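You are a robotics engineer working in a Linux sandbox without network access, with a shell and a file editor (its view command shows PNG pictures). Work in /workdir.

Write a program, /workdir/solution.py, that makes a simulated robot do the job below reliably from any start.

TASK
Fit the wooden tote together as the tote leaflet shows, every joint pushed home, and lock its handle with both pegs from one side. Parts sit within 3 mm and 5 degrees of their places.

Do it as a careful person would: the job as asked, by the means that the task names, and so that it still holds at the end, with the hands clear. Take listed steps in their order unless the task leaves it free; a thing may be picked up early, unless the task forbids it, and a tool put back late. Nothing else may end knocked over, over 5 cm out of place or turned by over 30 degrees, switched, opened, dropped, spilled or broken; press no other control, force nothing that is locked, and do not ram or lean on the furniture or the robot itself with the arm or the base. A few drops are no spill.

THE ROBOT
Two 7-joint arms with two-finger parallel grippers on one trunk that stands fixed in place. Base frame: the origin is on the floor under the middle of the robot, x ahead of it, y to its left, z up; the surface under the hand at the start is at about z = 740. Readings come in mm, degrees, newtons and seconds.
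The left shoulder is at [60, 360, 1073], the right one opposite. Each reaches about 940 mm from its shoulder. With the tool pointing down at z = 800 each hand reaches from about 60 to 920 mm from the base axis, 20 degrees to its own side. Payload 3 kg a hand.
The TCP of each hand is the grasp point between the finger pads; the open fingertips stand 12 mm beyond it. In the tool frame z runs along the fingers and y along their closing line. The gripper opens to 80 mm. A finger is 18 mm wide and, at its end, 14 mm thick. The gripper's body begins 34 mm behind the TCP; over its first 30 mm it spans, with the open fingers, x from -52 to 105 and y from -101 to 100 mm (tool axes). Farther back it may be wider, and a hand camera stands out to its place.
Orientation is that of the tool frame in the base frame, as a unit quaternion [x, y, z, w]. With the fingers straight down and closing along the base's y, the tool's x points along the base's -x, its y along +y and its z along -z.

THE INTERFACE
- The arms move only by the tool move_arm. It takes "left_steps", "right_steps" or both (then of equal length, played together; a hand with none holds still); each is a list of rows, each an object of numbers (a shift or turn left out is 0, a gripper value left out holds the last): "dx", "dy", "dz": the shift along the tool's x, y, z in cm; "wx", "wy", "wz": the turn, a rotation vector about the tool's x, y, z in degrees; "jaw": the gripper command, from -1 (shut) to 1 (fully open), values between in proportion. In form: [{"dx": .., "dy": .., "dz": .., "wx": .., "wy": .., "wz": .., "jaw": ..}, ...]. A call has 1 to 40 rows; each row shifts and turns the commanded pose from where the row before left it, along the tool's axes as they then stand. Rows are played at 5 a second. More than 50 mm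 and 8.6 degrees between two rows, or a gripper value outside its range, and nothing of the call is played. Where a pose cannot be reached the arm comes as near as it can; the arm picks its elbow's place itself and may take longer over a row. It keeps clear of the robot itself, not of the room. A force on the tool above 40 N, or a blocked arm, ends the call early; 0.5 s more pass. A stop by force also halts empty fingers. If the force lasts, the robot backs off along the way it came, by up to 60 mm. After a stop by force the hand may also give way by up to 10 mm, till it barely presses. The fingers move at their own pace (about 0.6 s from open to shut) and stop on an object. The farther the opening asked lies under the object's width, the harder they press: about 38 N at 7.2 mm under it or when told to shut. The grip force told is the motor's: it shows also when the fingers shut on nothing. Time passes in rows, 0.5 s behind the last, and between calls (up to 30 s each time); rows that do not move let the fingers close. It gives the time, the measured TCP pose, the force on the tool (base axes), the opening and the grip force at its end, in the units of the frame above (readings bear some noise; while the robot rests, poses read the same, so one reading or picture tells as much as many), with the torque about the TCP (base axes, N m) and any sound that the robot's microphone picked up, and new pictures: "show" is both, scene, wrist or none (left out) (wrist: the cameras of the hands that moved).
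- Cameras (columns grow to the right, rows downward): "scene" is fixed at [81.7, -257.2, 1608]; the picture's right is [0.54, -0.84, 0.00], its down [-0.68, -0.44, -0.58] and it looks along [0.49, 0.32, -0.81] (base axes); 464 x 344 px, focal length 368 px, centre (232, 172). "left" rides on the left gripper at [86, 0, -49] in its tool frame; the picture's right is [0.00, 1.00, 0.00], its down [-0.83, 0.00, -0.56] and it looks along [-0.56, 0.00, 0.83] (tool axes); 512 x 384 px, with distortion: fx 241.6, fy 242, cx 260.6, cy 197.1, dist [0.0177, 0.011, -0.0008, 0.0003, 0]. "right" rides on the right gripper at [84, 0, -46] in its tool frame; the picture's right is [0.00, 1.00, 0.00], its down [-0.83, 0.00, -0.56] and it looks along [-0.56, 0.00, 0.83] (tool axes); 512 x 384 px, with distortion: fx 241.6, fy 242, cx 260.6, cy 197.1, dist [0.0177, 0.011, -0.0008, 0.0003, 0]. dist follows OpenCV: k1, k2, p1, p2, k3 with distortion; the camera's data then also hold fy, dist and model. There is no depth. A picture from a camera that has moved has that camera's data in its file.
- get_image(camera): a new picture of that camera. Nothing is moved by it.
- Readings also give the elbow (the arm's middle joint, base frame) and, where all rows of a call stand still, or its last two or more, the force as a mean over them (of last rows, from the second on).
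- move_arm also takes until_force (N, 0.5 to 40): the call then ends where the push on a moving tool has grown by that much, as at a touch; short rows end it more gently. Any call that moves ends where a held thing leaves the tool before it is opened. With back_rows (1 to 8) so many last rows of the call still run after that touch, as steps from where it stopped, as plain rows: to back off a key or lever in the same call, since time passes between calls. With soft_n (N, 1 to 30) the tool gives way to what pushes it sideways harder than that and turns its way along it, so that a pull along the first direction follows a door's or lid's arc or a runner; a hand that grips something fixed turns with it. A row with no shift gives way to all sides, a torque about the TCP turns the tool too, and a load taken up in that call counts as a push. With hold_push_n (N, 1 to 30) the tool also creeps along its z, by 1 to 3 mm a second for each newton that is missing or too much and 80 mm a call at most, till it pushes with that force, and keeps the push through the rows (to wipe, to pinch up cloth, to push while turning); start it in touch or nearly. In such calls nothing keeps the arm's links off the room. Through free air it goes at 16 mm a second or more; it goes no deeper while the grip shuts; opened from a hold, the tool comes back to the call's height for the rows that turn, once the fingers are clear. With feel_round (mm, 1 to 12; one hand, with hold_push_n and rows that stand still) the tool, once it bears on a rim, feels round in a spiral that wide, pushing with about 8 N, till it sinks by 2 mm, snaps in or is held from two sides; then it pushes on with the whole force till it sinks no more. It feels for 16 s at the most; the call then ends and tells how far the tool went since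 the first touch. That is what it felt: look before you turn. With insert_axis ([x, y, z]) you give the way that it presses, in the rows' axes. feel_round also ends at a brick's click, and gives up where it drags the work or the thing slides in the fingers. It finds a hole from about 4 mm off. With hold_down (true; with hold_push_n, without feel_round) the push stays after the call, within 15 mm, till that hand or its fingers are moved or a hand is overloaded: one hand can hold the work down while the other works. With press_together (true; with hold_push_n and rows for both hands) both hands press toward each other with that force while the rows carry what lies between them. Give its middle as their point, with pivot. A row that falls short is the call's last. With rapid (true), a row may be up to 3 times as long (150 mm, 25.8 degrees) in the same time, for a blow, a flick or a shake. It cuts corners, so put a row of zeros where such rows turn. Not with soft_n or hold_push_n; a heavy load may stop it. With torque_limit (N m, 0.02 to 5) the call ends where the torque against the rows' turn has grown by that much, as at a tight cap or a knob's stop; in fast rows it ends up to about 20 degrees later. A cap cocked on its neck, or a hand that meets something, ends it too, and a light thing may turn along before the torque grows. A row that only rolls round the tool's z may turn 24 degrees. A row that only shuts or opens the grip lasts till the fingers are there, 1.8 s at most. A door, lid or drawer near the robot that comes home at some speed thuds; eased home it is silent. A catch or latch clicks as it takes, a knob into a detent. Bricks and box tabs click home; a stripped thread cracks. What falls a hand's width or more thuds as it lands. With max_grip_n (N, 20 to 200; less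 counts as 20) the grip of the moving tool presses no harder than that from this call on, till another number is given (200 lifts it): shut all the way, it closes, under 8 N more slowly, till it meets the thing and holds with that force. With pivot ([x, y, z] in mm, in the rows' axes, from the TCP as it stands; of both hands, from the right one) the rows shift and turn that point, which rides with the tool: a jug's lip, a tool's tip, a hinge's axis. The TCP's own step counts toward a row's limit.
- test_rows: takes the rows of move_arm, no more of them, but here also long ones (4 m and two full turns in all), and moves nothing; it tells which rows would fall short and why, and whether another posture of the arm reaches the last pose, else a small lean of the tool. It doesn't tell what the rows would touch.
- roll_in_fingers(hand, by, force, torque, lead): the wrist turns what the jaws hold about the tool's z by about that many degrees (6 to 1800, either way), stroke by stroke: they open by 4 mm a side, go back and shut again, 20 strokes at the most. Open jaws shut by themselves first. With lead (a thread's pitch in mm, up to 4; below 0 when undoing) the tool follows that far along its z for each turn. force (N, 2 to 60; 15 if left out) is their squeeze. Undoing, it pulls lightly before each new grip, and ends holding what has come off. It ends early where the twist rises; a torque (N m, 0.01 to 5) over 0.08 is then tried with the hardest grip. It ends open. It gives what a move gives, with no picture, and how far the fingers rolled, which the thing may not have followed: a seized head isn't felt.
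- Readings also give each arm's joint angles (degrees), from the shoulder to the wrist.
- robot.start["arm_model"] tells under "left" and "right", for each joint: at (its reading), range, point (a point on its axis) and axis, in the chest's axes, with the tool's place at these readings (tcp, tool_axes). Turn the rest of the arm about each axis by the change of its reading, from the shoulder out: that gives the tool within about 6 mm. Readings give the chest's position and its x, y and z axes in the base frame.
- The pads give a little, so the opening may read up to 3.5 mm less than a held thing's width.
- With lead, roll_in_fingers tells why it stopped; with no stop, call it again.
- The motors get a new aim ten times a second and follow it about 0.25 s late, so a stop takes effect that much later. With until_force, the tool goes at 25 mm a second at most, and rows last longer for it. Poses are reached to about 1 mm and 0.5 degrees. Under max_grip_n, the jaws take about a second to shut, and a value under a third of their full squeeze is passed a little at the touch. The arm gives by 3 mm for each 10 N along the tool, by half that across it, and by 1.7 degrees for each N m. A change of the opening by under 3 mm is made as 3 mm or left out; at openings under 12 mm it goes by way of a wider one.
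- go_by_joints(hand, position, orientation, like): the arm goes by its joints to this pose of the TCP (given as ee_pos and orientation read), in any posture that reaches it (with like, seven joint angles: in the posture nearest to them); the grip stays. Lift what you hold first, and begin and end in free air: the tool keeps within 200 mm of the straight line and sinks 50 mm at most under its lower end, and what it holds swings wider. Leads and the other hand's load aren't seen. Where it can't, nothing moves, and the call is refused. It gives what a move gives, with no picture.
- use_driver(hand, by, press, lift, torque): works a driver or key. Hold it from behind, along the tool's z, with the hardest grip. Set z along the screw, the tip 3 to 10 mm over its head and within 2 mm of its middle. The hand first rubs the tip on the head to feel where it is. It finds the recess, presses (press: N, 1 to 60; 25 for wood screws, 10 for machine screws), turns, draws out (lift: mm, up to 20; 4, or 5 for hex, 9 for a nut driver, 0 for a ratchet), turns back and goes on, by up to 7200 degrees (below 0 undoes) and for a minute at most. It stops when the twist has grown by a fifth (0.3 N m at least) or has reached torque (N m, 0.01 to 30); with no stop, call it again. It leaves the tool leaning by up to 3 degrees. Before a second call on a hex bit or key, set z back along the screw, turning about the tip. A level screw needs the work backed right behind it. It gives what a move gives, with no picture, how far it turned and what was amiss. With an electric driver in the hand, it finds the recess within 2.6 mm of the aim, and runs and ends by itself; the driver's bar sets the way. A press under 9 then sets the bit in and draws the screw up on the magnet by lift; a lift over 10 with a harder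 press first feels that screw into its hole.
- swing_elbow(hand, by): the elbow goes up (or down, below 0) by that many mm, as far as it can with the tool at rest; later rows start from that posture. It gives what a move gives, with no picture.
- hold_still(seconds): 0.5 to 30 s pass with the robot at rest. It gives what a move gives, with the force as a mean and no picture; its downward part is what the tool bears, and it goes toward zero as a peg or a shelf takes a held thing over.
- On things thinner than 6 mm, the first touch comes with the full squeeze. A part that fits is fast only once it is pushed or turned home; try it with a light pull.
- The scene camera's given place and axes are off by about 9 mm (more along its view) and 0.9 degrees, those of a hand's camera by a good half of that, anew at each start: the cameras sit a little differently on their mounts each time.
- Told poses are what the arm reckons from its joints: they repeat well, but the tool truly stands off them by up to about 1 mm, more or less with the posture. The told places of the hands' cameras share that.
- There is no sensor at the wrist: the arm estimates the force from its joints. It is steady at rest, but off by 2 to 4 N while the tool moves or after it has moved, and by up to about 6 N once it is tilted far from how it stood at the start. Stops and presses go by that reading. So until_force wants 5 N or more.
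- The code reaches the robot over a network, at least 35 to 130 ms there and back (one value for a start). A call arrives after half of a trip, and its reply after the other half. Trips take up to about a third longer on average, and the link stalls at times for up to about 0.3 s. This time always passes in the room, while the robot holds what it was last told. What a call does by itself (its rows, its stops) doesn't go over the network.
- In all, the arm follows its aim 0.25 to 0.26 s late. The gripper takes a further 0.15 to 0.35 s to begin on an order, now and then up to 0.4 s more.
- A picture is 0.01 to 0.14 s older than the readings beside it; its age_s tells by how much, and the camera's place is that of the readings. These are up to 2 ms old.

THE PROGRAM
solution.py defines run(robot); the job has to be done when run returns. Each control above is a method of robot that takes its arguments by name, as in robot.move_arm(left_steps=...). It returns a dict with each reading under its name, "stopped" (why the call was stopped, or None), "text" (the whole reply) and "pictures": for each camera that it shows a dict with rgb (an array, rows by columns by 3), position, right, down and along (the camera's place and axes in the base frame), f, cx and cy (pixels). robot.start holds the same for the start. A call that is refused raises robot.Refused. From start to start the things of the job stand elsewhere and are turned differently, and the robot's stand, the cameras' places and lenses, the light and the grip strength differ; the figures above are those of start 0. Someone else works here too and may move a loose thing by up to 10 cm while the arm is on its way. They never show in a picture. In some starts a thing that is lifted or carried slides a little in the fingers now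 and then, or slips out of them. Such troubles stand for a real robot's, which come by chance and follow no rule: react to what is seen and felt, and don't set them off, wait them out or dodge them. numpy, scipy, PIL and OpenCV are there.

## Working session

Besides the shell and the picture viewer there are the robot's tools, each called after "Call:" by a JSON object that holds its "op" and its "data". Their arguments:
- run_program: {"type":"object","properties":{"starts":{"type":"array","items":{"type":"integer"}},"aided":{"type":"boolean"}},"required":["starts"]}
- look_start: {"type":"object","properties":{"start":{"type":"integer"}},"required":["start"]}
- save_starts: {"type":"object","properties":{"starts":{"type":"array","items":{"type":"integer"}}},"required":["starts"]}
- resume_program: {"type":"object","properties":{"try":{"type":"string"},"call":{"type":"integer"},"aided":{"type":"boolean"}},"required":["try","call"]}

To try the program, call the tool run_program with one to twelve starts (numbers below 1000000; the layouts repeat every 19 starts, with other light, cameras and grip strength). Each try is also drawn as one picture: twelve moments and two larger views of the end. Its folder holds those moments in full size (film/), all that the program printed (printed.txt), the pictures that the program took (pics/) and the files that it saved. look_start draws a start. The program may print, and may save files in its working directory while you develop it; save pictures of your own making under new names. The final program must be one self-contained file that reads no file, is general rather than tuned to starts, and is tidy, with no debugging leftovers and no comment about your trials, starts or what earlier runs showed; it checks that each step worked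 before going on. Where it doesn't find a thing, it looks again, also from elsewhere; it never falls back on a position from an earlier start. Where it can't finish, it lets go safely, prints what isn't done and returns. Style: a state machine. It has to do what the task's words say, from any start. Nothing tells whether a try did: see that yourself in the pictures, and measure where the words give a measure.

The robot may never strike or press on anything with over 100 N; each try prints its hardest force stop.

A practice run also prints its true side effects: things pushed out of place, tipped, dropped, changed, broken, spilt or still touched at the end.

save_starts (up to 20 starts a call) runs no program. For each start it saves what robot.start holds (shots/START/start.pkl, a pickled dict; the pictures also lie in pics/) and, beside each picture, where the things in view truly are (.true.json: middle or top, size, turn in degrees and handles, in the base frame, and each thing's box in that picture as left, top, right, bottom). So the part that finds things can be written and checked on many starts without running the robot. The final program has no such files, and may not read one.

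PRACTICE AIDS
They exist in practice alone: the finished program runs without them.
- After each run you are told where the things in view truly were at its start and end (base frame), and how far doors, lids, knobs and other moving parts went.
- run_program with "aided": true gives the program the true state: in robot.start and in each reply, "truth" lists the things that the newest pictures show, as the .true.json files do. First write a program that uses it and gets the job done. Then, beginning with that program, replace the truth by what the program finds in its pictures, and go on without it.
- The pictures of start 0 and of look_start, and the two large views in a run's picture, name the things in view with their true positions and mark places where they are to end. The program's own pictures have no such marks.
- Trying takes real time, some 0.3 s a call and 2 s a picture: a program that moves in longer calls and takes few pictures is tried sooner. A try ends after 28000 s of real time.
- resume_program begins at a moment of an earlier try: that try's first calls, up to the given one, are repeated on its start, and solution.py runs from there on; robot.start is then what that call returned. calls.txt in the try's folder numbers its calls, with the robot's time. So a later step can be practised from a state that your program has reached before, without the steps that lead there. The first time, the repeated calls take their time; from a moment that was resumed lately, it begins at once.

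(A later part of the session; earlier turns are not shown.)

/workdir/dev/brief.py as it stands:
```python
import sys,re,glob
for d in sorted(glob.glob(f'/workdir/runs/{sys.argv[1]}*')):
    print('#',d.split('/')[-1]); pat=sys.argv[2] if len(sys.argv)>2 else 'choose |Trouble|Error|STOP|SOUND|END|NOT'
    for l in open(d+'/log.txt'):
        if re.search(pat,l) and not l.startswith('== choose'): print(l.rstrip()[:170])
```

```bash
cd /workdir && cat src/40_plan.py
```

```text
# ---------------------------------------------------------------- planning

HAND_BODY = [block(-20, 20, -103, 103, -60, -34), block(-27, 27, -103, 103, -80, -60), block(-33, 33, -103, 103, -106, -80),
             block(-52, -20, -18, 18, -82, -41), block(74, 113, -14, 14, -86, -48), block(27, 86, -14, 14, -100, -70),
             block(-47, 47, -47, 47, -240, -106), block(-90, 90, -47, 47, -150, -112), block(-47, 47, -90, 90, -150, -112)]
LEAFLET_LEAN = np.radians(27)
TALLEST = TABLE + 160
AMPLE = 14.0        # a clearance beyond which more is no better


@functools.cache
def hand_shape(gap):
    """The hand, with the space that its fingers sweep as they shut."""
    return Shape(None, [*HAND_BODY, *finger_blocks(gap), block(-9, 9, -gap / 2 - 1, gap / 2 + 1, -8, 12)], pitch=8.0)


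def clearance(shape, pose, things):
    """Least distance of a solid at that pose from the things, up to AMPLE."""
    least = AMPLE
    for thing in things:
        seen = inv(thing.pose) @ pose
        if np.linalg.norm(seen[:3, 3]) > shape.radius + thing.shape.radius + AMPLE:
            continue
        for solid, points in ((thing.shape, apply(seen, shape.points)), (shape, apply(inv(seen), thing.shape.points))):
            near = ((points > solid.bounds[0] - least) & (points < solid.bounds[1] + least)).all(1)
            least = solid.distance(points[near]).min(initial=least)
    return least


def cramp(room):
    """The cost of a clearance."""
    return np.inf if room < 2.5 else 3 * (max(AMPLE - room, 0) / (AMPLE - 2.5)) ** 3


def gap_between(balls, others):
    """The gap between two skeletons."""
    return np.linalg.norm(balls[:, None] - others, axis=2).min() - 2 * GIRTH


def crowding(balls, others):
    return cramp(gap_between(balls, others) / 4)


class Room:
    """What the arms have to keep clear of."""

    def __init__(self, things):
        self.things = things
        self.wall, self.leaflet, self.bare = 540, 820, None
        self.failed = collections.Counter()     # how often each grip has gone wrong

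    def measure(self, plan):
        """Take the wall, the leaflets and the bare table top from the views."""
        self.wall, self.leaflet = plan.wall(), plan.leaflet()
        covered = [apply(thing.pose, thing.shape.grid)[:, :2] for thing in self.things]
        self.bare = cKDTree(np.vstack([plan.bare(), *covered]))

    def copy(self):
        room = copy.copy(self)
        room.things = [copy.copy(thing) for thing in self.things]
        return room

    def box(self):
        """The space in which a part may lie."""
        return block(WORKTOP[0], self.leaflet, WORKTOP[2], self.wall - 10, TABLE, TALLEST + 20)

    def table_room(self, thing, pose):
        """Clearance of a thing that rests at that pose; there is none off the table or on something unknown."""
        if self.bare.query(apply(pose, thing.shape.grid)[:, :2])[0].max() > 12:
            return 0
        others = [other for other in self.things if other is not thing and other.holder is None]
        return min(self.free(apply(pose, thing.shape.points)), clearance(thing.shape, pose, others))

    def free(self, points):
        """Least distance of the points from the wall and the leaflets."""
        x, y, z = points.T
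        ahead = (self.leaflet - x) * np.cos(LEAFLET_LEAN) + (z - TABLE).clip(None, 360) * np.sin(LEAFLET_LEAN)
        return min(ahead.min(), self.wall - 8 - y.max())

    def hand_room(self, tool, gap, spare=()):
        """Clearance of the hand at that pose; the spare things are not counted."""
        shape = hand_shape(round(gap))
        points = apply(tool, shape.points)
        things = [thing for thing in self.things if thing.holder is None and thing not in spare]
        return min(self.free(points), points[:, 2].min() - TABLE + 4, clearance(shape, tool, things))

    def arm_room(self, arm, joints):
        """Clearance of the forearm and the wrist."""
        balls = arm.chain.skeleton(joints)[:-len(HAND_BALLS)]
        low = balls[balls[:, 2] < TALLEST + GIRTH + 40]
        gaps = [thing.shape.distance(apply(inv(thing.pose), low)).min() for thing in self.things if len(low) and thing.holder is None]
        return min(self.free(balls[:9]) - 75, min(gaps, default=np.inf) - GIRTH)

    def posture(self, arm, poses, other=None):
        """The easiest posture in which the arm passes through these poses, clear of the other arm's skeleton.

        It gives the strain and the joints at the last pose.
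        """
        best = np.inf, None
        for swivel in (0, -30, 30):
            for joints in arm.chain.postures(poses[0], swivel):
                strain = 0
                for pose in poses:
                    joints = arm.chain.solve(pose, joints, swivel)
                    if joints is None or (room := self.arm_room(arm, joints)) < 0:
                        break
                    crowd = 0 if other is None else crowding(arm.chain.skeleton(joints), other)
                    strain = max(strain, arm.chain.strain(joints) + (max(0, 40 - room) / 20) ** 2 + crowd)
                else:
                    if strain < best[0]:
                        best = strain, joints
            if best[0] < 0.6:
                break
        return best


class Grip:
    """A way to hold a part: the tool's pose in the part's frame, and how the open hand stands off that as it closes."""

    def __init__(self, point, yaw, tilt, width, opening, cost=0.0, aside=0, lean=0, face=np.eye(4)):
        self.tool = shift(*point) @ face @ turn(Z, yaw) @ DOWN @ turn(Y, tilt)
        self.onset = self.tool @ shift(y=aside) @ turn(X, lean)
        self.width, self.opening = width, opening + 2 * abs(aside)
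        self.cost = cost + (tilt / 35) ** 2 + abs(aside) / 12 + abs(lean) / 7
        self.name = point, yaw, tilt, aside, lean

    def way(self, pose, *distances):
        """The open hand's poses at these distances from a part at that pose."""
        return [shift(*distance * way_out(pose @ self.tool)) @ pose @ self.onset for distance in distances]


def way_out(tool):
    """The direction along the pads that is nearest to straight up."""
    return unit(Z - tool[2, 1] * tool[:3, 1])


def grabs(points, faces, yaws, width, high):
    """Grips across a part that lies with one of these faces up, with the TCP that high over the points.  It may stay cocked in them."""
    return [Grip(point + (high + abs(tilt) / 9) * face[:3, 2], 0, tilt, width, min(width + 24, 80), abs(lean) / 5, face=face @ turn(Z, yaw) @ turn(X, lean))
            for point, face, yaw, tilt, lean in itertools.product(points, faces, yaws, (0, -20, 20, -40, 40), (0, -15, 15))]


def mirrored(pairs):
    return sorted({(side * a, side * b) for a, b in pairs for side in (-1, 1)})


TILTS = (-30, -15, 0, 15, 30)
GRIPS = {
    "end": [Grip((0, 0, 113), yaw, tilt, 60, 80) for yaw in (-90, 90) for tilt in TILTS],
    "side": [Grip((x, 0, 42), yaw, tilt, 12, 28, (x / 45) ** 2 + (tilt < 0)) for x in (-66, -16, 0, 16, 66) for yaw in (0, 180) for tilt in TILTS],
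    "divider": [Grip((x * side, 0, 49), 90 - 90 * side, tilt, 12, 26, (x / 45) ** 2) for side in (-1, 1)
                for x, tilt in ((26, 45), (30, 40), (36, 35), (42, 30), (48, 25), (56, 20), (62, 15), (62, 10))],
    "lid": [Grip((0, 0, 22), yaw, tilt, 20, 40, 0, *offset) for yaw in range(0, 360, 15) for tilt in TILTS
            for offset in mirrored([(0, 0), (14, 0), (12, 10)])],
    "handle": [Grip((x, 0, 7), yaw, tilt, 26, 42, (x / 45) ** 2, *offset) for x in (-70, -35, 0, 35, 70) for yaw in (0, 180)
               for tilt in (0, 20) for offset in mirrored([(0, 0), (10, 0), (18, 0), (6, 10), (14, 10), (6, 18), (14, 18)])],
    "peg": [Grip((-13.5 - tilt / 9, 0, high), 180, tilt, 18, 28, high / 2 + abs(offset[0]) / 8, *offset) for tilt in (-15, 0, 15, 30) for high in (0, 5)
            for offset in mirrored([(0, 0), (10, 0), (0, 10), (0, 20), (10, 10), (10, 20), (-10, 20)])],
}
FLAT = turn(X, 90), turn(X, -90)
GRABS = {       # for a part that has fallen over; it then has to be passed to the other hand
    "end": grabs([70 * Z, 85 * Z], FLAT, (-90, 90), 60, 5) + grabs([-11 * Z], FLAT, (-90, 90), 50, 5),
    "side": grabs([(x, 0, 28) for x in (-119, -78, -56, 56, 78, 119)], FLAT, (0, 180), 56, 8),
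    "divider": grabs([(x, 0, 28) for x in (-63, -34, -15, 15, 34, 63)], FLAT, (0, 180), 56, 8),
    "lid": grabs([y * Y for y in (-25, 0, 25)], [turn(X, 180)], (-90, 90), 62, 13.5),
    "handle": grabs([x * X for x in (-70, -35, 35, 70)], FLAT, (0, 180), 30, 2),
    "peg": grabs([56 * X], [turn(Y, 90)], range(0, 360, 45), 8, 0),
}

ORDER = ("end", "side", "divider", "lid", "handle", "peg")
SEATS = {       # in the floor's frame
    "end": [shift(x) @ turn(Z, 90) for x in (-100, 100)],
    "side": [shift(0, y) for y in (-50, 50)],
    "divider": [shift(x) @ turn(Z, 90) for x in (-38, 38)],
    "lid": [shift(z=56)],
    "handle": [shift(z=120)],
    "peg": [shift(x, -30 * side, 120) @ turn(Z, 90 * side) for side in (-1, 1) for x in (-100, 100)],
}
TRAVEL = {"end": 17, "side": 56, "divider": 56, "lid": 6, "handle": 30, "peg": 64}      # from first touch to home
LEADS = {"end": -17 * Z, "side": 14 * Z, "divider": 14 * Z, "lid": -6 * Z, "handle": -15 * Z, "peg": 64 * X}   # what goes in first
TOPS = {"floor": (0, 0, 0), "end": (20, 0, 135), "side": (0, 0, 56), "divider": (0, 0, 56), "lid": (0, 0, 27), "handle": (0, 0, 15)}
NO_WAY = 100.0      # the cost of what can't be done


def joint_axes(kind):
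    """Two ways aside and the way out of a joint, in its seat's frame."""
    return np.array([Z, Y, -X]).T if kind == "peg" else np.eye(3)


def short_of(kind, seat, distance):
    """A part's pose that far short of its seat."""
    return seat @ shift(*distance * joint_axes(kind)[:, 2])


def shortfall(kind, pose, seat):
    """How far the outer of a part's two ends stands from home along its way in."""
    ends = SHAPES[kind].bounds * X
    return ((apply(inv(seat) @ pose, ends) - ends) @ joint_axes(kind)[:, 2]).max()


def in_joint(kind, pose, seat, beyond=-4):
    """Whether a part stands in line with its seat, and no more than beyond mm short of entering it."""
    *aside, out = apply(inv(seat), pose[:3, 3]) @ joint_axes(kind)
    lined_up = abs(pose[:3, 0] @ seat[:3, 0]) > 0.96 and pose[:3, 2] @ seat[:3, 2] > 0.96
    return lined_up and np.linalg.norm(aside) < 10 + max(beyond, 0) and -8 < out < TRAVEL[kind] + max(beyond, -TRAVEL[kind] / 4)


def righted(kind, pose):
    """Of the poses in which a part looks the same, the most upright one."""
    rolls = {"peg": range(360), "handle": (0, 180)}.get(kind, (0,))
    return min((pose @ turn(X, roll) for roll in rolls), key=slant)


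def lying(thing):
    """The level pose of a thing that stands the right way up on the bare table, or else None."""
    level = footing(thing.pose) @ shift(z=-thing.shape.bounds[0, 2])
    return level if thing.holder is None and max(apart(level, thing.pose)) < 3 else None


def levelled(shape, pose):
    """The pose of a board that hangs askew in its stand, turned level about the rail that bears it."""
    first, last = apply(pose, shape.bounds * X)
    pivot = first + (last - first) * np.clip((TABLE + 20 - first[2]) / (last[2] - first[2] + 1e-6), 0, 1)
    return shift(*pivot) @ turn(Z, heading(pose)) @ shift(-apply(inv(pose), pivot)[0])


def open_seats(tote, kind):
    """The free seats for that kind, in the floor's frame.  The second peg goes in from the side of the first."""
    taken = [inv(tote[0].pose) @ thing.pose for thing in tote if thing.kind == kind]
    seats = [seat for seat in SEATS[kind] if all(apart(seat, pose)[0] > 65 for pose in taken)]
    return [seat for seat in seats if kind != "peg" or all(seat[1, 3] * pose[1, 3] > 0 for pose in taken)]


def fingertips(point, yaw, tilt):
    """The tool's pose with the lowest edge of the shut fingers at that point."""
    return Grip(point, yaw, tilt, 0, 0).tool @ shift(9 * np.sign(tilt), 0, -12)


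def stroke(arm, joints, tool, seat):
    """The arm's skeleton at both ends of a peg's way in; tool is the tool's pose in the peg's frame."""
    ends = [arm.chain.solve(short_of("peg", seat, distance) @ tool, joints, joints[2]) for distance in (0, TRAVEL["peg"] + 6)]
    return np.vstack([arm.chain.skeleton(end) for end in (joints, *ends) if end is not None])


def plan_hold(room, arm, floor, seat, worker):
    """How the arm can best hold the tote down by its handle, as near the middle as may be, while a peg goes into the seat.

    worker is the skeleton of the arm that pushes the peg.  It gives the cost, the tool's pose and the joints.
    """
    best, side = (np.inf, None, None), -np.sign(apply(inv(floor), seat[:3, 3])[0])
    holds = []
    for along, tilt, yaw in itertools.product((25, 45, 70), (0, -20, 20, -40, 40, -55, 55), range(0, 360, 30)):
        tool = floor @ fingertips((side * along, 0, 135), yaw, tilt)
        holds.append(((tilt / 50) ** 2 + (along / 45) ** 2 + crowding(apply(tool, HAND_BALLS), worker), tool))
    for cost, tool in sorted(holds, key=lambda hold: hold[0]):
        if cost < best[0] and (cost := cost + cramp(room.hand_room(shift(z=AMPLE) @ tool, 0))) < best[0]:
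            strain, joints = room.posture(arm, [shift(z=60) @ tool, tool], worker)
            best = min(best, (cost + strain, tool, joints), key=lambda hold: hold[0])
    return best


def hold_costs(room, arms, floor, seat):
    """For each arm that could push a peg into the seat, what it costs the other to hold the tote down."""
    costs, tools = {}, [Grip((-13.5, 0, 0), 180, tilt, 18, 28).tool for tilt in (0, 15, -15, 30)]
    for (arm, helper), tool in itertools.product((arms, arms[::-1]), tools):
        if arm not in costs:
            _, joints = room.posture(arm, [short_of("peg", seat, TRAVEL["peg"]) @ tool, seat @ tool])
            if joints is not None:
                costs[arm] = plan_hold(room, helper, floor, seat, stroke(arm, joints, tool, seat))[0]
    return costs


def pick_cost(room, part, grip):
    """What it costs to set the open hand round a part."""
    if (part.pose @ grip.onset)[2, 2] > -0.5:
        return np.inf
    return grip.cost + 4 * room.failed[grip] + cramp(room.hand_room(part.pose @ grip.onset, grip.opening, [part]))


def put_costs(room, part, tool, width, seat):
    """For each way round that the part may go in: the cost, how far above its seat it has to be let go, and that seat."""
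    peg = part.kind == "peg"
    slack = 3 * peg + 2.5 * bool(part.holder)
    if tool[2, 2] > -0.4:
        return [(np.inf, 0, seat)]
    return [(*min((short / 7 + cramp(room.hand_room(shift(z=short) @ pose @ tool, width + 8, [part]) + slack), short)
                  for short in ((10, 14, 18, 23) if part.kind == "divider" else (0,))), pose)
            for pose in ([seat] if peg else [seat, seat @ turn(Z, 180)])]


def put_posture(room, arm, kind, tool, seat):
    return room.posture(arm, [seat @ tool, shift(z=40) @ short_of(kind, seat, TRAVEL[kind]) @ tool])


def plan_move(room, arms, part, seat):
    """The cheapest way to bring the part to the seat; arms tells which may do it, and at what extra cost.

    It is (cost, arm, grip, the seat as the part will stand, how far above that it has to be let go).
    """
    holder, best = part.holder, (NO_WAY,)
    for grip in [holder.grip] if holder else sorted(GRIPS[part.kind], key=lambda grip: grip.cost):
        if grip.cost > best[0]:
            break
        pick, tool = (0, inv(part.pose)) if holder else (pick_cost(room, part, grip), grip.tool)
        puts = put_costs(room, part, tool, grip.width, seat) if pick < best[0] else []
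        for arm, extra in arms.items():
            if holder not in (None, arm) or all(pick + extra + put[0] >= best[0] for put in puts):
                continue
            extra += 0 if holder else pick + room.posture(arm, grip.way(part.pose, 0, 90))[0]
            for cost, short, pose in puts:
                if cost + extra < best[0]:
                    move = cost + extra + put_posture(room, arm, part.kind, tool, pose)[0], arm, grip, pose, short
                    best = min(best, move, key=lambda move: move[0])
    return best


def plan_meeting(room, giver, held, taker, grip):
    """Where in the air a part can best be passed on: the cost and the part's pose.  held is the giver's tool in the part's frame."""
    up = unit(-held[:3, 2] - grip.tool[:3, 2])
    ahead = giver.side * unit(np.cross(apply(held, -150 * Z) - apply(grip.tool, -150 * Z), up))
    level, best = np.eye(4), (np.inf, None)
    level[:3, :3] = ahead, np.cross(up, ahead), up
    for x, yaw, pitch in itertools.product((480, 560), (0, -35, 35, -70, 70), (0, -25, 25)):
        pose = shift(x, 0, TALLEST + 150) @ turn(Z, yaw) @ turn(Y, pitch) @ level @ shift(*-(held + grip.tool)[:3, 3] / 2)
        cost, joints = room.posture(giver, [pose @ held])
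        if cost < best[0] and way_out(pose @ grip.tool) @ (pose @ grip.tool)[:3, 2] < -0.7:
            cost += room.posture(taker, grip.way(pose, 0, 130), giver.chain.skeleton(joints)[:-len(HAND_BALLS)])[0]
            hand = Thing("hand", pose @ held, hand_shape(60))
            cost += cramp(min(clearance(hand_shape(grip.opening), tool, [hand]) for tool in grip.way(pose, 25, 50, 90)))
            best = min(best, (cost, pose), key=lambda meeting: meeting[0])
    return best


def plan_relay(room, arms, part, seats):
    """The cheapest way to pick a part up as it lies, or hold it as it is held, and pass it to the other hand for one of the seats.

    It is (cost, giver, its grip, the taker's grip, the part's pose as it is passed).
    """
    holder, options, best = part.holder, [], (NO_WAY,)
    for giver, taker in (arms, arms[::-1]):
        if holder:
            picks = [(0, holder.grip, inv(part.pose))] * (giver is holder)
        else:
            picks = [(cost + room.posture(giver, grab.way(part.pose, 0, 90))[0], grab, grab.tool)
                     for grab in GRABS[part.kind] + GRIPS[part.kind][::3] if (cost := pick_cost(room, part, grab)) < NO_WAY]
        picks = sorted(picks, key=lambda pick: pick[0])[:30]
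        puts = [(grip.cost + min(cost + put_posture(room, taker, part.kind, grip.tool, pose)[0] if cost < NO_WAY else cost
                                 for seat in seats for cost, _, pose in put_costs(room, part, grip.tool, grip.width, seat)), grip)
                for grip in GRIPS[part.kind] if picks and np.allclose(grip.onset, grip.tool)]
        for (pick, grab, held), (put, grip) in itertools.product(picks, puts):
            if pick + put < NO_WAY:
                between = clearance(hand_shape(grip.opening), grip.tool, [Thing("hand", held, hand_shape(grab.opening))])
                options.append((pick + put + 4 * room.failed[grip] + cramp(between - 4), giver, grab, held, taker, grip))
    for cost, giver, grab, held, taker, grip in sorted(options, key=lambda option: option[0])[:40]:
        if cost < best[0] - 1:
            extra, meeting = plan_meeting(room, giver, held, taker, grip)
            best = min(best, (cost + extra, giver, grab, grip, meeting), key=lambda relay: relay[0])
    return best


def plan_rest(room, arm):
    """The best place on the table for what the arm holds, with its gripped side up: the cost, the tool's pose and the joints."""
    part, best = arm.load, (NO_WAY, None, None)
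    face = min((turn(X, roll) for roll in range(0, 360, 90)), key=lambda face: (face @ inv(part.pose))[2, 2])
    low = TABLE + 0.5 - apply(face, part.shape.bounds)[:, 2].min()
    for x, y, yaw in itertools.product(range(380, 760, 40), range(-240, 480, 40), range(0, 360, 30)):
        pose = shift(x, y, low) @ turn(Z, yaw) @ face
        tool, cost = pose @ inv(part.pose), np.hypot(x - 520, y - 150 * arm.side) / 100
        if cost < best[0] and (cost := cost + cramp(room.table_room(part, pose))) < best[0]:
            if (cost := cost + cramp(room.hand_room(shift(z=AMPLE) @ tool, arm.grip.opening))) < best[0]:
                strain, joints = room.posture(arm, [tool, shift(z=60) @ tool])
                best = min(best, (cost + strain, tool, joints), key=lambda rest: rest[0])
    return best


def plan_step(room, arms, tote, kind):
    """Share the open seats among the loose parts of that kind.  Gives (part, seat, move) for each, the easiest first."""
    floor, parts = tote[0].pose, [thing for thing in room.things if thing.kind == kind and thing not in tote]
    seats, moves = open_seats(tote, kind), {}
    for s, seat in enumerate(seats):
        extras = hold_costs(room, arms, floor, floor @ seat) if kind == "peg" else dict.fromkeys(arms, 0)
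        moves.update({(part, s): plan_move(room, extras, part, floor @ seat) for part in parts})
    shares = [[(part, floor @ seats[s], moves[part, s]) for part, s in zip(parts, order)]
              for order in itertools.permutations(range(len(seats)), len(parts))
              if kind != "peg" or len({seats[s][1, 3] for s in order}) == 1]
    best = min(shares, key=lambda steps: sum(move[0] for _, _, move in steps))
    return sorted(best, key=lambda step: step[2][0])


def rehearse(room, arms, way, kinds):
    """The worst cost of a move for each of these kinds, if the job were done with the floor shifted by way."""
    room, costs = room.copy(), {}
    tote = room.things[:1]
    tote[0].pose = shift(*way) @ tote[0].pose
    for kind in ORDER:
        if kind in kinds:
            costs[kind] = max(move[0] for _, _, move in plan_step(room, arms, tote, kind))
        for part, seat in zip([thing for thing in room.things if thing.kind == kind], SEATS[kind]):
            part.pose, part.holder = tote[0].pose @ seat, None
            tote.append(part)
    return costs


def plan_press(room, arms, part, poses):
    """The easiest way to bear on a part with shut fingers at these poses of it; arms tells the extra cost of each.

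    It gives the cost, the arm, the tool's pose in the part's frame and the joints at the last pose.
    """
    best = (np.inf,)
    for tilt, yaw in itertools.product((0, 15, -15, 30), (180,) if part.kind == "peg" else (0, 90, 180, 270)):
        if part.kind == "peg":
            tool = Grip((-16, 0, -5), yaw, tilt, 0, 0).tool @ shift(-9, 0, -12)
        else:
            tool = fingertips(TOPS[part.kind], yaw, tilt)
        cost = (tilt / 20) ** 2 + cramp(min(room.hand_room(pose @ tool, 0, [part]) for pose in poses) + 3)
        for arm, extra in arms.items():
            if cost + extra < best[0]:
                strain, joints = room.posture(arm, [poses[0] @ tool, shift(z=70) @ poses[-1] @ tool])
                best = min(best, (cost + extra + strain, arm, tool, joints), key=lambda press: press[0])
    return best


def plan_drag(room, arms, thing, way):
    return plan_press(room, {arm: 0 for arm in arms if not arm.load}, thing, [shift(*way) @ thing.pose, thing.pose])


def drag_ways(room, arms, thing):
    """The shifts by which a thing on the table can be dragged, the short ones first."""
    here = min(room.table_room(thing, thing.pose), 6)
    for distance, angle in itertools.product((25, 40, 60, 90), np.arange(12) * np.pi / 6):
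        way = distance * np.array([np.cos(angle), np.sin(angle), 0])
        rooms = [room.table_room(thing, shift(*share * way) @ thing.pose) for share in (0.25, 0.5, 0.75, 1)]
        if min(rooms) > here - 0.5 and rooms[-1] > 6 and plan_drag(room, arms, thing, way)[0] < NO_WAY:
            yield way
```

```bash
cd /workdir && sed -n 262,302p src/50_job.py; python dev/brief.py 051 'drag |Trouble|Error|SOUND|END|NOT|LOST|relay|hunt' | sed -n 1,60p | cut -c1-200
```

```text
        """Look over the whole table and find every thing anew.  The tote and one of the parts that come next are needed."""
        views = []
        for sights in SIGHTS:
            views += (fresh := self.scan(sights))
            for view in fresh:
                if view.arm.load:
                    self.in_hand(view)
            plan, parts = Plan(views), sorted(self.loose(), key=lambda part: part is not self.part)
            tote = self.find(self.tote, plan)
            for stand in self.room.things:
                if stand.shape.paint == "blue":
                    self.find([stand, *[part for part in self.touching(stand) if part in parts]], plan)
            missing = [part for part in parts if not (part.holder or self.locate(part, views))]
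            if tote.match > 0.55 and all(part.kind != self.loose()[0].kind for part in missing):
                return self.choose if len(self.tote) > 1 else self.arrange
        raise Trouble(f"the {missing[0].kind if missing else 'tote'} is not found")

    def locate(self, part, views):
        """Find a loose part about where it was, or else look closely wherever its paint has turned up.  True if it is found."""
        pose, middle = part.pose, part.shape.bounds.mean(0)
        if part is not self.part and self.refit(views, part) > 0.7:
            return True
        steps = np.random.default_rng(0).normal(size=(24, 6)) * (8, 6, 3, 0.12, 0.12, 0.08)
        if self.refit(views, part) > 0.7 or self.try_poses(part, views, [pose @ twist(step) for step in steps]):
            if self.try_poses(part, self.peek(apply(part.pose, middle)) or views, [part.pose], 0.62):
                return True
        space = self.room.box()
        for place in Cloud(views, part, self.room, space, 5).lumps(Cloud(self.surveyed[0], part, self.surveyed[1], space, 5)):
            near = self.peek(place)
            box = (place + (1.5 * part.shape.radius + 10) * np.array([[-1], [1]])).clip(*space)
            log("  lump", place)
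            if self.try_poses(part, near if len(near) > 1 else near + views, Cloud(views + near, part, self.room, box, part.shape.radius / 28).poses()):
                return True
        part.pose = pose
        return False

    def try_poses(self, part, views, poses, enough=0.7):
        """Fit the part freely from each of these poses.  True if it fits well from one of them."""
        body = best_fit(views, Body([part], ADRIFT), poses, self.room.things, len(poses))
        part.pose = righted(part.kind, part.pose)
        log("  hunt", part.kind, len(poses), views[0].id, told(body), show(part.pose), check(part))
# 051_start108
Trouble: the divider slipped out of the fingers
LOST divider [752.  406.7 855.2] yaw -162.65 tilt [ 9.62 -0.95] from [693.84 387.99 758.83] yaw 17.56 tilt [ 0.41 -0.76]
  hunt divider 1 59 m 0.91/484 [-0.3  0.6  0.1  0.6  0.1 -0.2] [708.65 393.54 758.22] yaw 17.56 tilt [7.4  0.24] true-est [-0.2 -0.3  0. ]
Trouble: the lid slipped out of the fingers
LOST lid [760.5 211.  857.8] yaw 31.58 tilt [-0.28  0.16] from [760.36 211.37 745.36] yaw -13.14 tilt [ 0.   -0.11]
  hunt lid 1 87 m 0.89/575 [-0.4  0.1  0.2  0.3  0.   0. ] [762.09 217.43 745.97] yaw -18.67 tilt [-0.01  0.3 ] true-est [-0.1 -0.4 -0.5]
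Trouble: the hand was stopped as it rose
LOST handle [777.8 -26.7 946.8] yaw -85.19 tilt [ -0.06 -10.02] from [791.98 -25.35 754.89] yaw -85.02 tilt [-0.04 -0.02]
  hunt handle 24 102 m 0.66/794 [ 2.4  4.1 -5.9 -1.4 -0.3 -0.1] [795.83 -23.32 748.44] yaw -82.86 tilt [ 0.3  -1.42] true-est [25.2  2.3  4.6]
  hunt handle 24 108 m 0.84/638 [   0.9   25.9    4.2    0.6 -129.9  123.1] [821.73 -20.98 751.99] yaw 97.31 tilt [ 0.04 57.27] true-est [-0.7 -0.   1. ]
Trouble: there is no way to bring the handle
  hunt handle 1 117 m 0.88/754 [ 0.6  1.5 -1.  -0.4 -0.1  0. ] [820.67 -20.99 753.56] yaw 97.28 tilt [ 0.03 57.29] true-est [ 0.3 -0.  -0.6]
Trouble: there is no way to bring the handle
  hunt handle 1 126 m 0.88/756 [ 0.7  1.6 -0.9 -0.5 -0.1 -0. ] [820.84 -20.85 753.55] yaw 97.28 tilt [ 0.   57.29] true-est [ 0.2 -0.2 -0.5]
Trouble: there is no way to bring the handle
END 890.2
# 051_start109
== drag t=446.0 real=645
drag handle right [-12.5   21.65   0.  ]
END 760.7
# 051_start110
== drag t=31.3 real=349
drag floor left [-51.96 -30.     0.  ]
== drag t=89.3 real=605
drag floor left [-25.   0.   0.]
END 804.4
# 051_start111
Trouble: the divider did not go in
END 904.3
# 051_start112
Trouble: not all of the kit is found
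Trouble: not all of the kit is found
Trouble: not all of the kit is found
Trouble: not all of the kit is found
== drag t=478.1 real=784
drag floor left [21.65 12.5   0.  ]
END 1174.6
# 051_start113
END 792.5
# 051_start114
Trouble: the lid slipped out of the fingers
LOST lid [760.5 242.1 808.7] yaw 156.64 tilt [14.45  0.26] from [759.18 242.19 746.07] yaw 6.27 tilt [ 0.03 -0.  ]
  hunt lid 1 64 m 0.80/546 [-0.2 -0.1 -0.1  0.2  0.   0. ] [758.04 240.45 746.2 ] yaw 2.83 tilt [-0.04  0.22] true-est [-0.   0.6 -0.7]
END 799.4
# 051_start115
END 729.5
# 051_start116
END 757.4
# 051_start117
Trouble: the side did not go in
Trouble: the side did not go in
  hunt side 1 92 m 0.95/917 [-0.2 -0.2  0.2 -0.1 -0.1 -0. ] [459.52 164.52 740.21] yaw 90.00 tilt [ 0.14 -0.16] true-est [-0.4 -0.5 -0.2]
Trouble: there is no way to bring the side
  hunt side 1 101 m 0.95/921 [-0.3 -0.3 -0.3 -0.1 -0.1 -0. ] [459.57 164.39 740.01] yaw 90.00 tilt [ 0.15 -0.14] true-est [-0.5 -0.3 -0. ]
Trouble: there is no way to bring the side
  hunt side 1 110 m 0.96/923 [ 0.  -0.3 -0.1 -0.2 -0.1 -0. ] [459.51 164.54 739.91] yaw 89.99 tilt [ 0.13 -0.2 ] true-est [-0.4 -0.5  0.1]
Trouble: there is no way to bring the side
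END 703.7
# 051_start118
```

```bash
cd /workdir && grep -n '' runs/051_start117/log.txt | sed -n '/choose side/,$p' | cut -c1-170 | awk 'NR>=30 && NR<=150'
```

```text
99:  in hand 33 m 0.96/49 [ 2.2  0.3  0.2  0.   0.8 -0.1] 11.8
100:     [ 0.   0.4 24.3] [ 1.01 -0.04 27.25] [-2.7  0.2  7.7] 6.6
101:     [ 0.   0.4 31. ] [ 0.82  0.08 30.35] [-0.7 -0.1  1.7] 0.2
102:  in hand 34 m 0.98/49 [ 2.2  0.3  0.3  0.   0.9 -0.1] 11.8
103:     [ 0.  -0.4 24.3] [ 0.93 -0.91 27.25] [-2.8  1.9  7.4] 6.5
104:     [ 0.  -0.4 31. ] [ 2.19 -0.35 30.75] [-0.5  0.2 -0.2] -0.3
105:  in hand 35 m 0.96/49 [ 2.1  0.3  0.2  0.   0.8 -0.1] 11.8
106:     [ 1.6  0.  24.3] [ 3.43 -0.28 27.34] [-1.   0.8  6. ] 5.9
107:     [ 1.6  0.  31. ] [ 3.43  0.05 30.45] [ 0.3 -0.5 -0.3] -0.7
108:  in hand 36 m 0.93/49 [ 2.2  0.3  0.2  0.   0.9 -0.1] 11.8
109:     [-1.6  0.  24.3] [-0.33 -0.42 26.15] [-1.6  0.2  4.2] 3.9
110:     [-1.6  0.  31. ] [-0.01 -0.25 30.75] [ 0.3 -0.2 -0.7] -0.6
111:  in hand 37 m 0.96/49 [ 2.3  0.3  0.2  0.   0.9 -0.1] 11.8
112:     [ 0.8  0.4 24.3] [ 2.69 -0.28 27.45] [-1.3  0.8  7.3] 6.6
113:     [ 0.8  0.4 31. ] [ 2.52  0.03 30.55] [ 0.9 -1.6 -0. ] -0.5
114:  in hand 38 m 0.92/49 [ 2.1  0.3  0.1  0.   0.7 -0.1] 11.8
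115:     [-0.8 -0.4 24.3] [ 1.74 -0.88 27.55] [-1.   1.3  6.3] 6.2
116:     [-0.8 -0.4 31. ] [ 1.36 -0.57 30.45] [-0.2 -0.9 -0.3] -0.7
117:  in hand 39 m 0.90/49 [ 2.2  0.3  0.1  0.   0.7 -0.1] 11.8
118:     [ 2.4  0.  24.3] [ 4.8  -0.34 27.34] [-1.   0.8  6.7] 6.2
119:     [ 2.4  0.  31. ] [ 4.81 -0.17 30.95] [ 0.3 -0.8 -1.4] -0.7
120:  in hand 40 m 0.90/49 [ 2.1  0.3  0.1  0.   0.7 -0.1] 11.8
121:     [-2.4  0.  24.3] [-0.05 -0.54 23.55] [-1.  -0.9  1.6] 0.0
122:     [-2.4  0.  19. ] [-0.4  -0.64 19.05] [-1.3 -0.6  2.4] 1.2
123:     [-2.4  0.   2. ] [-0.44 -0.06  2.45] [ 0.8 -0.7  1.1] 1.0
124:     [-2.4  0.  -8. ] [-0.34 -0.5  -0.45] [-3.2  4.1 13.8] 14.1
125:     [-2.4  0.   0. ] [-0.48 -0.46  0.05] [ 1.6 -0.4  0.6] 0.3
126:== release t=249.6 real=384
127:== check t=252.9 real=386
128:  tote m 0.91/297 [0.1 0.5 0.2 0.1 0.1 0. ] true-est [-0.5 -0.5 -0.2]
129:  seated 41 m 0.98/174 [ 1.4 -1.2 -1.2 -1.3 -0.5  0. ] true-est [-1.  -0.3  1.2] short -0.2 
130:== choose t=253.9 real=388
131:choose side left 1.3 ((16, 0, 42), 180, 0, 0, 0) 0
132:== fetch t=253.9 real=389
133:  see side 43 m 0.97/324 [-0.8 -0.2 -0.1  0.2  0.2  0. ] true-est [-0.5 -0.1  0.3]
134:  see side 44 m 0.96/441 [ 0.6 -0.1  0.7 -0.1 -0.2  0. ] true-est [-0.6 -0.5 -0.4]
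135:  gap 11.9 [-0.8  0.1 -0.1]
136:  in hand 45 m 0.92/49 [-2.2  0.8  0.3  0.   0.  -0.1] 11.9
137:  stand m 0.89/186 [-0.9  0.2  0.  -0.1  0.   0.2]
138:== bring t=277.7 real=406
139:== align t=283.0 real=411
140:  in hand 46 m 0.90/49 [-2.1  0.7  0.2  0.  -0.  -0.1] 11.9
141:  tote m 0.73/395 [ 0.  0.  0.  0. -0.  0.] true-est [-0.4 -0.5 -0.2]
142:  in hand 47 m 0.92/49 [-2.5  0.6  0.5  0.   0.2 -0. ] 11.9
143:  tote m 0.76/252 [-0.   0.1  0.2 -0.   0.1  0. ] true-est [-0.5 -0.6 -0.4]
144:  askew [ 0.91 -0.09 -0.59 -0.01 -0.28 -0.43]
145:  in hand 48 m 0.92/49 [-2.9  0.6  0.8  0.   0.4 -0. ] 11.9
146:  tote m 0.74/257 [-0.2  0.2  0.2  0.   0.1 -0. ] true-est [-0.6 -0.9 -0.6]
147:  askew [ 0.65 -0.05 -0.12  0.06  0.02  0.1 ]
148:    from [-0.63 -0.31 58.76]
149:== insert t=294.1 real=424
150:     [ 6.   0.  52.3] [ 5.38 -0.03 52.22] [-0.4 -0.1  1.1] 0.4
151:     [ 6.  0. 47.] [ 5.44 -0.16 47.22] [-0.4 -0.9  1. ] 0.7
152:     [ 0.   0.  24.3] [-0.88  0.11 27.36] [-1.  -0.2  5.6] 5.7
153:     [ 0.  0. 31.] [-0.59 -0.2  30.96] [-1.6 -1.8  0.2] 0.1
154:  in hand 49 m 0.90/49 [-3.6  0.6  1.2  0.   0.7 -0.1] 11.9
155:     [ 0.8  0.  24.3] [-0.37 -0.   26.92] [ 0.1 -0.7  5.6] 5.3
156:     [ 0.8  0.  31. ] [-0.15 -0.01 31.02] [-0.3 -1.5  0.9] 0.5
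157:  in hand 50 m 0.90/49 [-3.6  0.6  1.2  0.   0.6 -0. ] 11.9
158:     [-0.8  0.  24.3] [-1.22 -0.53 26.83] [0.7 0.3 6.6] 5.7
159:     [-0.8  0.  31. ] [-1.43  0.2  31.33] [-0.3 -1.5  0.5] 0.6
160:  in hand 51 m 0.92/49 [-3.5  0.6  1.1  0.   0.6 -0. ] 11.9
161:     [ 0.   0.4 24.3] [-0.87  0.04 26.92] [-0.4  1.4  5.1] 5.1
162:     [ 0.   0.4 31. ] [-0.92  0.26 31.32] [-1.3 -0.6 -0.3] 0.2
163:  in hand 52 m 0.92/49 [-3.4  0.6  1.1  0.   0.5 -0.1] 11.9
164:     [ 0.  -0.4 24.3] [-0.63 -0.68 26.82] [-1.6  1.   5.6] 5.2
165:     [ 0.  -0.4 31. ] [-0.58 -0.37 31.12] [-2.5 -1.8 -0.3] -0.0
166:  in hand 53 m 0.90/49 [-3.9  0.6  1.3  0.   0.8 -0. ] 11.9
167:     [ 1.6  0.  24.3] [ 1.19 -0.53 26.71] [-0.8 -0.4  5.6] 5.1
168:     [ 1.6  0.  31. ] [ 1.    0.5  30.81] [-0.3 -2.4  0.6] 0.1
169:  in hand 54 m 0.92/49 [-3.2  0.6  1.   0.   0.5 -0.1] 11.9
170:     [-1.6  0.  24.3] [-2.22 -0.55 26.93] [ 0.7 -0.1  4.2] 4.6
171:     [-1.6  0.  31. ] [-2.08 -0.34 31.23] [-1.2 -2.7 -0.3] 0.1
172:  in hand 55 m 0.90/49 [-3.8  0.6  1.3  0.   0.7 -0. ] 11.9
173:     [ 0.8  0.4 24.3] [ 0.12 -0.23 27.02] [-1.2 -2.4  3.6] 4.4
174:     [ 0.8  0.4 31. ] [-0.09  0.59 31.32] [-1.7 -3.5 -1.2] -0.2
175:  in hand 56 m 0.92/49 [-3.2  0.6  0.9  0.   0.5 -0.1] 11.9
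176:     [-0.8 -0.4 24.3] [-1.84 -0.68 26.94] [-1.  -1.   4.9] 5.0
177:     [-0.8 -0.4 31. ] [-1.7  -0.59 31.63] [-0.7 -2.3 -0.6] 0.4
178:  in hand 57 m 0.90/49 [-3.8  0.6  1.3  0.   0.7 -0. ] 11.9
179:     [ 2.4  0.  24.3] [ 1.82 -0.15 26.44] [-1.8 -0.7  4.4] 4.2
180:     [ 2.4  0.  31. ] [ 2.08  0.33 31.23] [-2.4 -2.1  0.5] 0.5
181:  in hand 58 m 0.92/49 [-3.6  0.6  1.2  0.   0.6 -0. ] 11.9
182:     [-2.4  0.  24.3] [-3.62 -0.29 25.47] [-2.7 -0.4  3.3] 2.8
183:     [-2.4  0.  31. ] [-3.34  0.29 31.06] [-1.  -0.4 -1.6] -0.7
184:  in hand 59 m 0.92/49 [-3.6  0.6  1.1  0.   0.6 -0. ] 11.9
185:Trouble: the side did not go in
186:== recover t=343.3 real=474
187:== search t=353.8 real=483
188:  in hand 60 m 0.94/49 [-2.6  0.7  0.6  0.   0.4 -0.1] 11.9
189:  in hand 61 m 0.94/49 [-2.4  0.7  0.4  0.   0.3 -0.1] 11.9
190:  in hand 62 m 0.94/49 [-2.6  0.7  0.6  0.   0.4 -0.1] 11.9
191:  find floor m 0.87/3005 [ 0.  0.  0. -0.  0. -0.] true-est [-0.4 -1.3  0. ]
192:  find long stand m 0.89/1062 [ 0.  0.  0.  0. -0. -0.] 
193:  find short stand m 0.93/1471 [-0. -0.  0.  0. -0. -0.] true-est [-0.6 -1.3  0.5]
194:  find peg rest m 0.89/1517 [0. 0. 0. 0. 0. 0.] true-est [-1.1 -0.5 -0.8]
195:  see divider 65 m 0.89/333 [ 0.4  0.5 -0.1  0.5 -0.4 -0.2] true-est [-0.4 -1.2 -0.4]
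196:  see divider 65 m 0.97/220 [ 0.5  0.5 -0.2  0.4 -0.3 -0.2] true-est [-0.3 -1.4 -0.4]
197:  see lid 65 m 0.81/769 [-0. -0.  0.  0. -0.  0.] true-est [-0.9 -0.9 -1.3]
198:  see handle 65 m 0.98/1101 [ 0.  0.  0. -0. -0. -0.] true-est [-0.6 -0.4 -0. ]
199:  see peg 65 m 0.87/431 [ 0.  -0.1  0.6  0.  -0.8 -0.3] true-est [ 0.3 -1.4 -1.1]
200:  see peg 65 m 0.88/482 [-0.3  0.5  0.9  0.  -0.2  0.2] true-est [-0.2 -2.5 -1.3]
201:== choose t=383.3 real=527
202:choose side left 0.4 ((16, 0, 42), 180, 0, 0, 0) 0
203:== bring t=383.3 real=527
204:== align t=395.5 real=537
205:  in hand 66 m 0.86/49 [-2.3  0.7  0.2  0.   0.1 -0.1] 11.9
206:  tote m 0.86/387 [ 0.9  0.2  0.3 -0.   0.2 -0.1] true-est [-0.7 -0.4 -0.3]
207:  in hand 67 m 0.90/49 [-2.5  0.6  0.3  0.   0.2 -0. ] 11.9
208:  tote m 0.82/640 [ 0.9  0.2  0.4 -0.   0.1 -0.1] true-est [-0.7 -0.4 -0.4]
209:  askew [ 0.13 -0.41 -0.26 -0.21  0.1  -0.54]
210:  in hand 68 m 0.88/49 [-2.7  0.6  0.5  0.   0.4 -0. ] 11.9
211:  tote m 0.79/898 [ 0.9  0.1  0.4 -0.   0.1 -0.1] true-est [-0.6 -0.4 -0.4]
212:  askew [ 0.33  0.25 -0.21  0.29 -0.22 -0.06]
213:    from [ 0.04 -0.18 59.18]
214:== insert t=406.9 real=551
215:     [ 6.   0.  52.3] [ 6.06  0.02 52.06] [ 0.9 -1.3 -0. ] -0.2
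216:     [ 6.  0. 47.] [ 6.05 -0.01 46.96] [-0.  -1.2 -0.1] -0.1
217:     [ 0.   0.  24.3] [-0.05 -0.38 27.68] [0.  2.3 7.5] 6.9
218:     [ 0.  0. 31.] [-0.18 -0.05 30.65] [-0.6 -0.4 -0.8] -0.7
219:  in hand 69 m 0.94/49 [-3.1  0.6  0.8  0.   0.4 -0. ] 11.9
```

```bash
cd /workdir && grep -n '' runs/051_start117/log.txt | sed -n '68,98p' | cut -c1-150; cat dev/t43.py | head -40; python dev/t43.py 2 1.6 051_start117:45 051_start117:48 051_start117:30 051_start117:27
```

```text
68:  seated 23 m 0.82/315 [-0.  -0.4  0.1 -0.2 -0.1 -0.2] true-est [-0.7  0.3 -0.4] short 0.2 
69:== choose t=157.3 real=283
70:choose side right 1.5 ((0, 0, 42), 0, 0, 0, 0) 0
71:== fetch t=157.3 real=287
72:  see side 25 m 0.98/431 [-0.7 -0.3 -1.  -1.  -0.7 -0.1] true-est [-1.1  0.1  1. ]
73:  see side 26 m 0.98/624 [ 0.3 -0.1 -0.4 -0.2  0.2  0. ] true-est [-1.2 -0.3  1.4]
74:  gap 11.8 [-2.2 -0.3  0.1]
75:  in hand 27 m 0.90/49 [ 1.9  0.3  0.1  0.   0.8 -0.1] 11.8
76:  stand m 0.64/11 [-0.7  0.6 -0.  -0.   0.  -0.4]
77:== bring t=181.8 real=306
78:== align t=187.5 real=312
79:  in hand 28 m 0.92/49 [ 2.1  0.3  0.   0.   0.9 -0.1] 11.8
80:  tote m 0.87/371 [-0.6  0.2 -0.   0.1  0.1 -0. ] true-est [-0.1 -0.7  0. ]
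81:  in hand 29 m 0.92/49 [ 2.1  0.3  0.1  0.   0.9 -0.1] 11.9
82:  tote m 0.87/543 [-0.4  0.   0.   0.1  0.   0. ] true-est [ 0.  -0.5 -0. ]
83:  askew [ 1.12 -1.1  -0.62 -0.31  0.05 -0.22]
84:  in hand 30 m 0.92/49 [ 2.1  0.3  0.1  0.   0.9 -0.1] 11.9
85:  tote m 0.87/720 [-0.4  0.1 -0.   0.1  0.1  0. ] true-est [ 0.  -0.6  0. ]
86:  askew [-0.    0.45 -0.15  0.2  -0.07  0.11]
87:    from [-0.09 -0.5  59.45]
88:== insert t=197.2 real=326
89:     [ 6.   0.  52.3] [ 6.53 -0.36 52.24] [ 1.  -0.7 -0.1] -0.1
90:     [ 6.  0. 47.] [ 6.64 -0.16 46.84] [ 1.1 -1.4  0.7] 0.2
91:     [ 0.   0.  24.3] [ 0.28 -0.71 26.65] [-0.3  1.3  4.7] 4.6
92:     [ 0.  0. 31.] [ 0.77 -0.52 30.85] [ 1.6 -0.4 -0.7] -0.5
93:  in hand 31 m 0.96/49 [ 2.   0.3  0.2  0.   0.9 -0.1] 11.8
94:     [ 0.8  0.  24.3] [ 2.1  -0.67 27.34] [-0.3  1.8  7. ] 6.4
95:     [ 0.8  0.  31. ] [ 1.78 -0.41 31.05] [1.  0.8 0. ] 0.0
96:  in hand 32 m 0.93/49 [ 2.2  0.3  0.2  0.   0.9 -0.1] 11.8
97:     [-0.8  0.  24.3] [ 0.04 -0.75 26.25] [-1.2  1.   5.4] 4.5
98:     [-0.8  0.  31. ] [-0.15 -0.64 30.95] [ 0.4 -1.1 -1. ] -0.5
from lib import *
ims=[]
for a in sys.argv[3:]:
    run,i=a.split(':'); V,A=load('/workdir/runs/'+run); v=V[int(i)]; v.arm.mount=v.d['mount']
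    T=[Thing(k,p) for k,p in v.d['things']]; t=min(T[1:],key=lambda t:t.shape.distance(apply(inv(t.pose),v.tool[None,:3,3]))[0])
    ims.append(draw(v,[t],float(sys.argv[2]),label=a))
cv2.imwrite('../tmp/m.png',grid(ims,int(sys.argv[1])))
```

View /workdir/tmp/m.png

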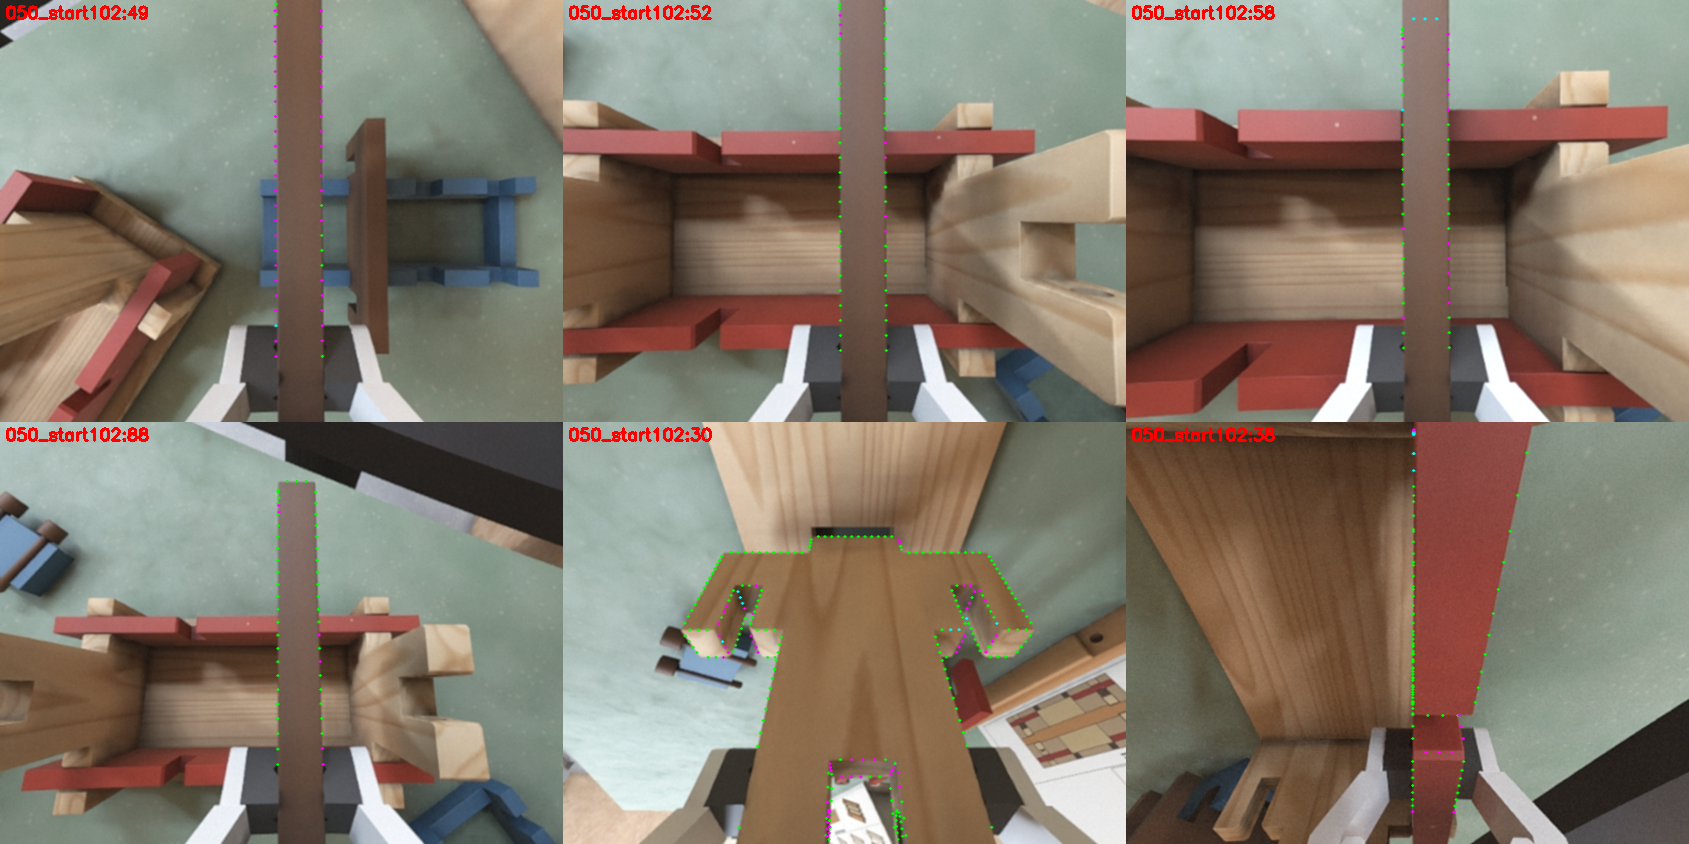

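```bash
cd /workdir/dev && python t43.py 2 1.7 051_start117:45 051_start117:48 051_start117:30 051_start117:27
```

```text
(no output)
```

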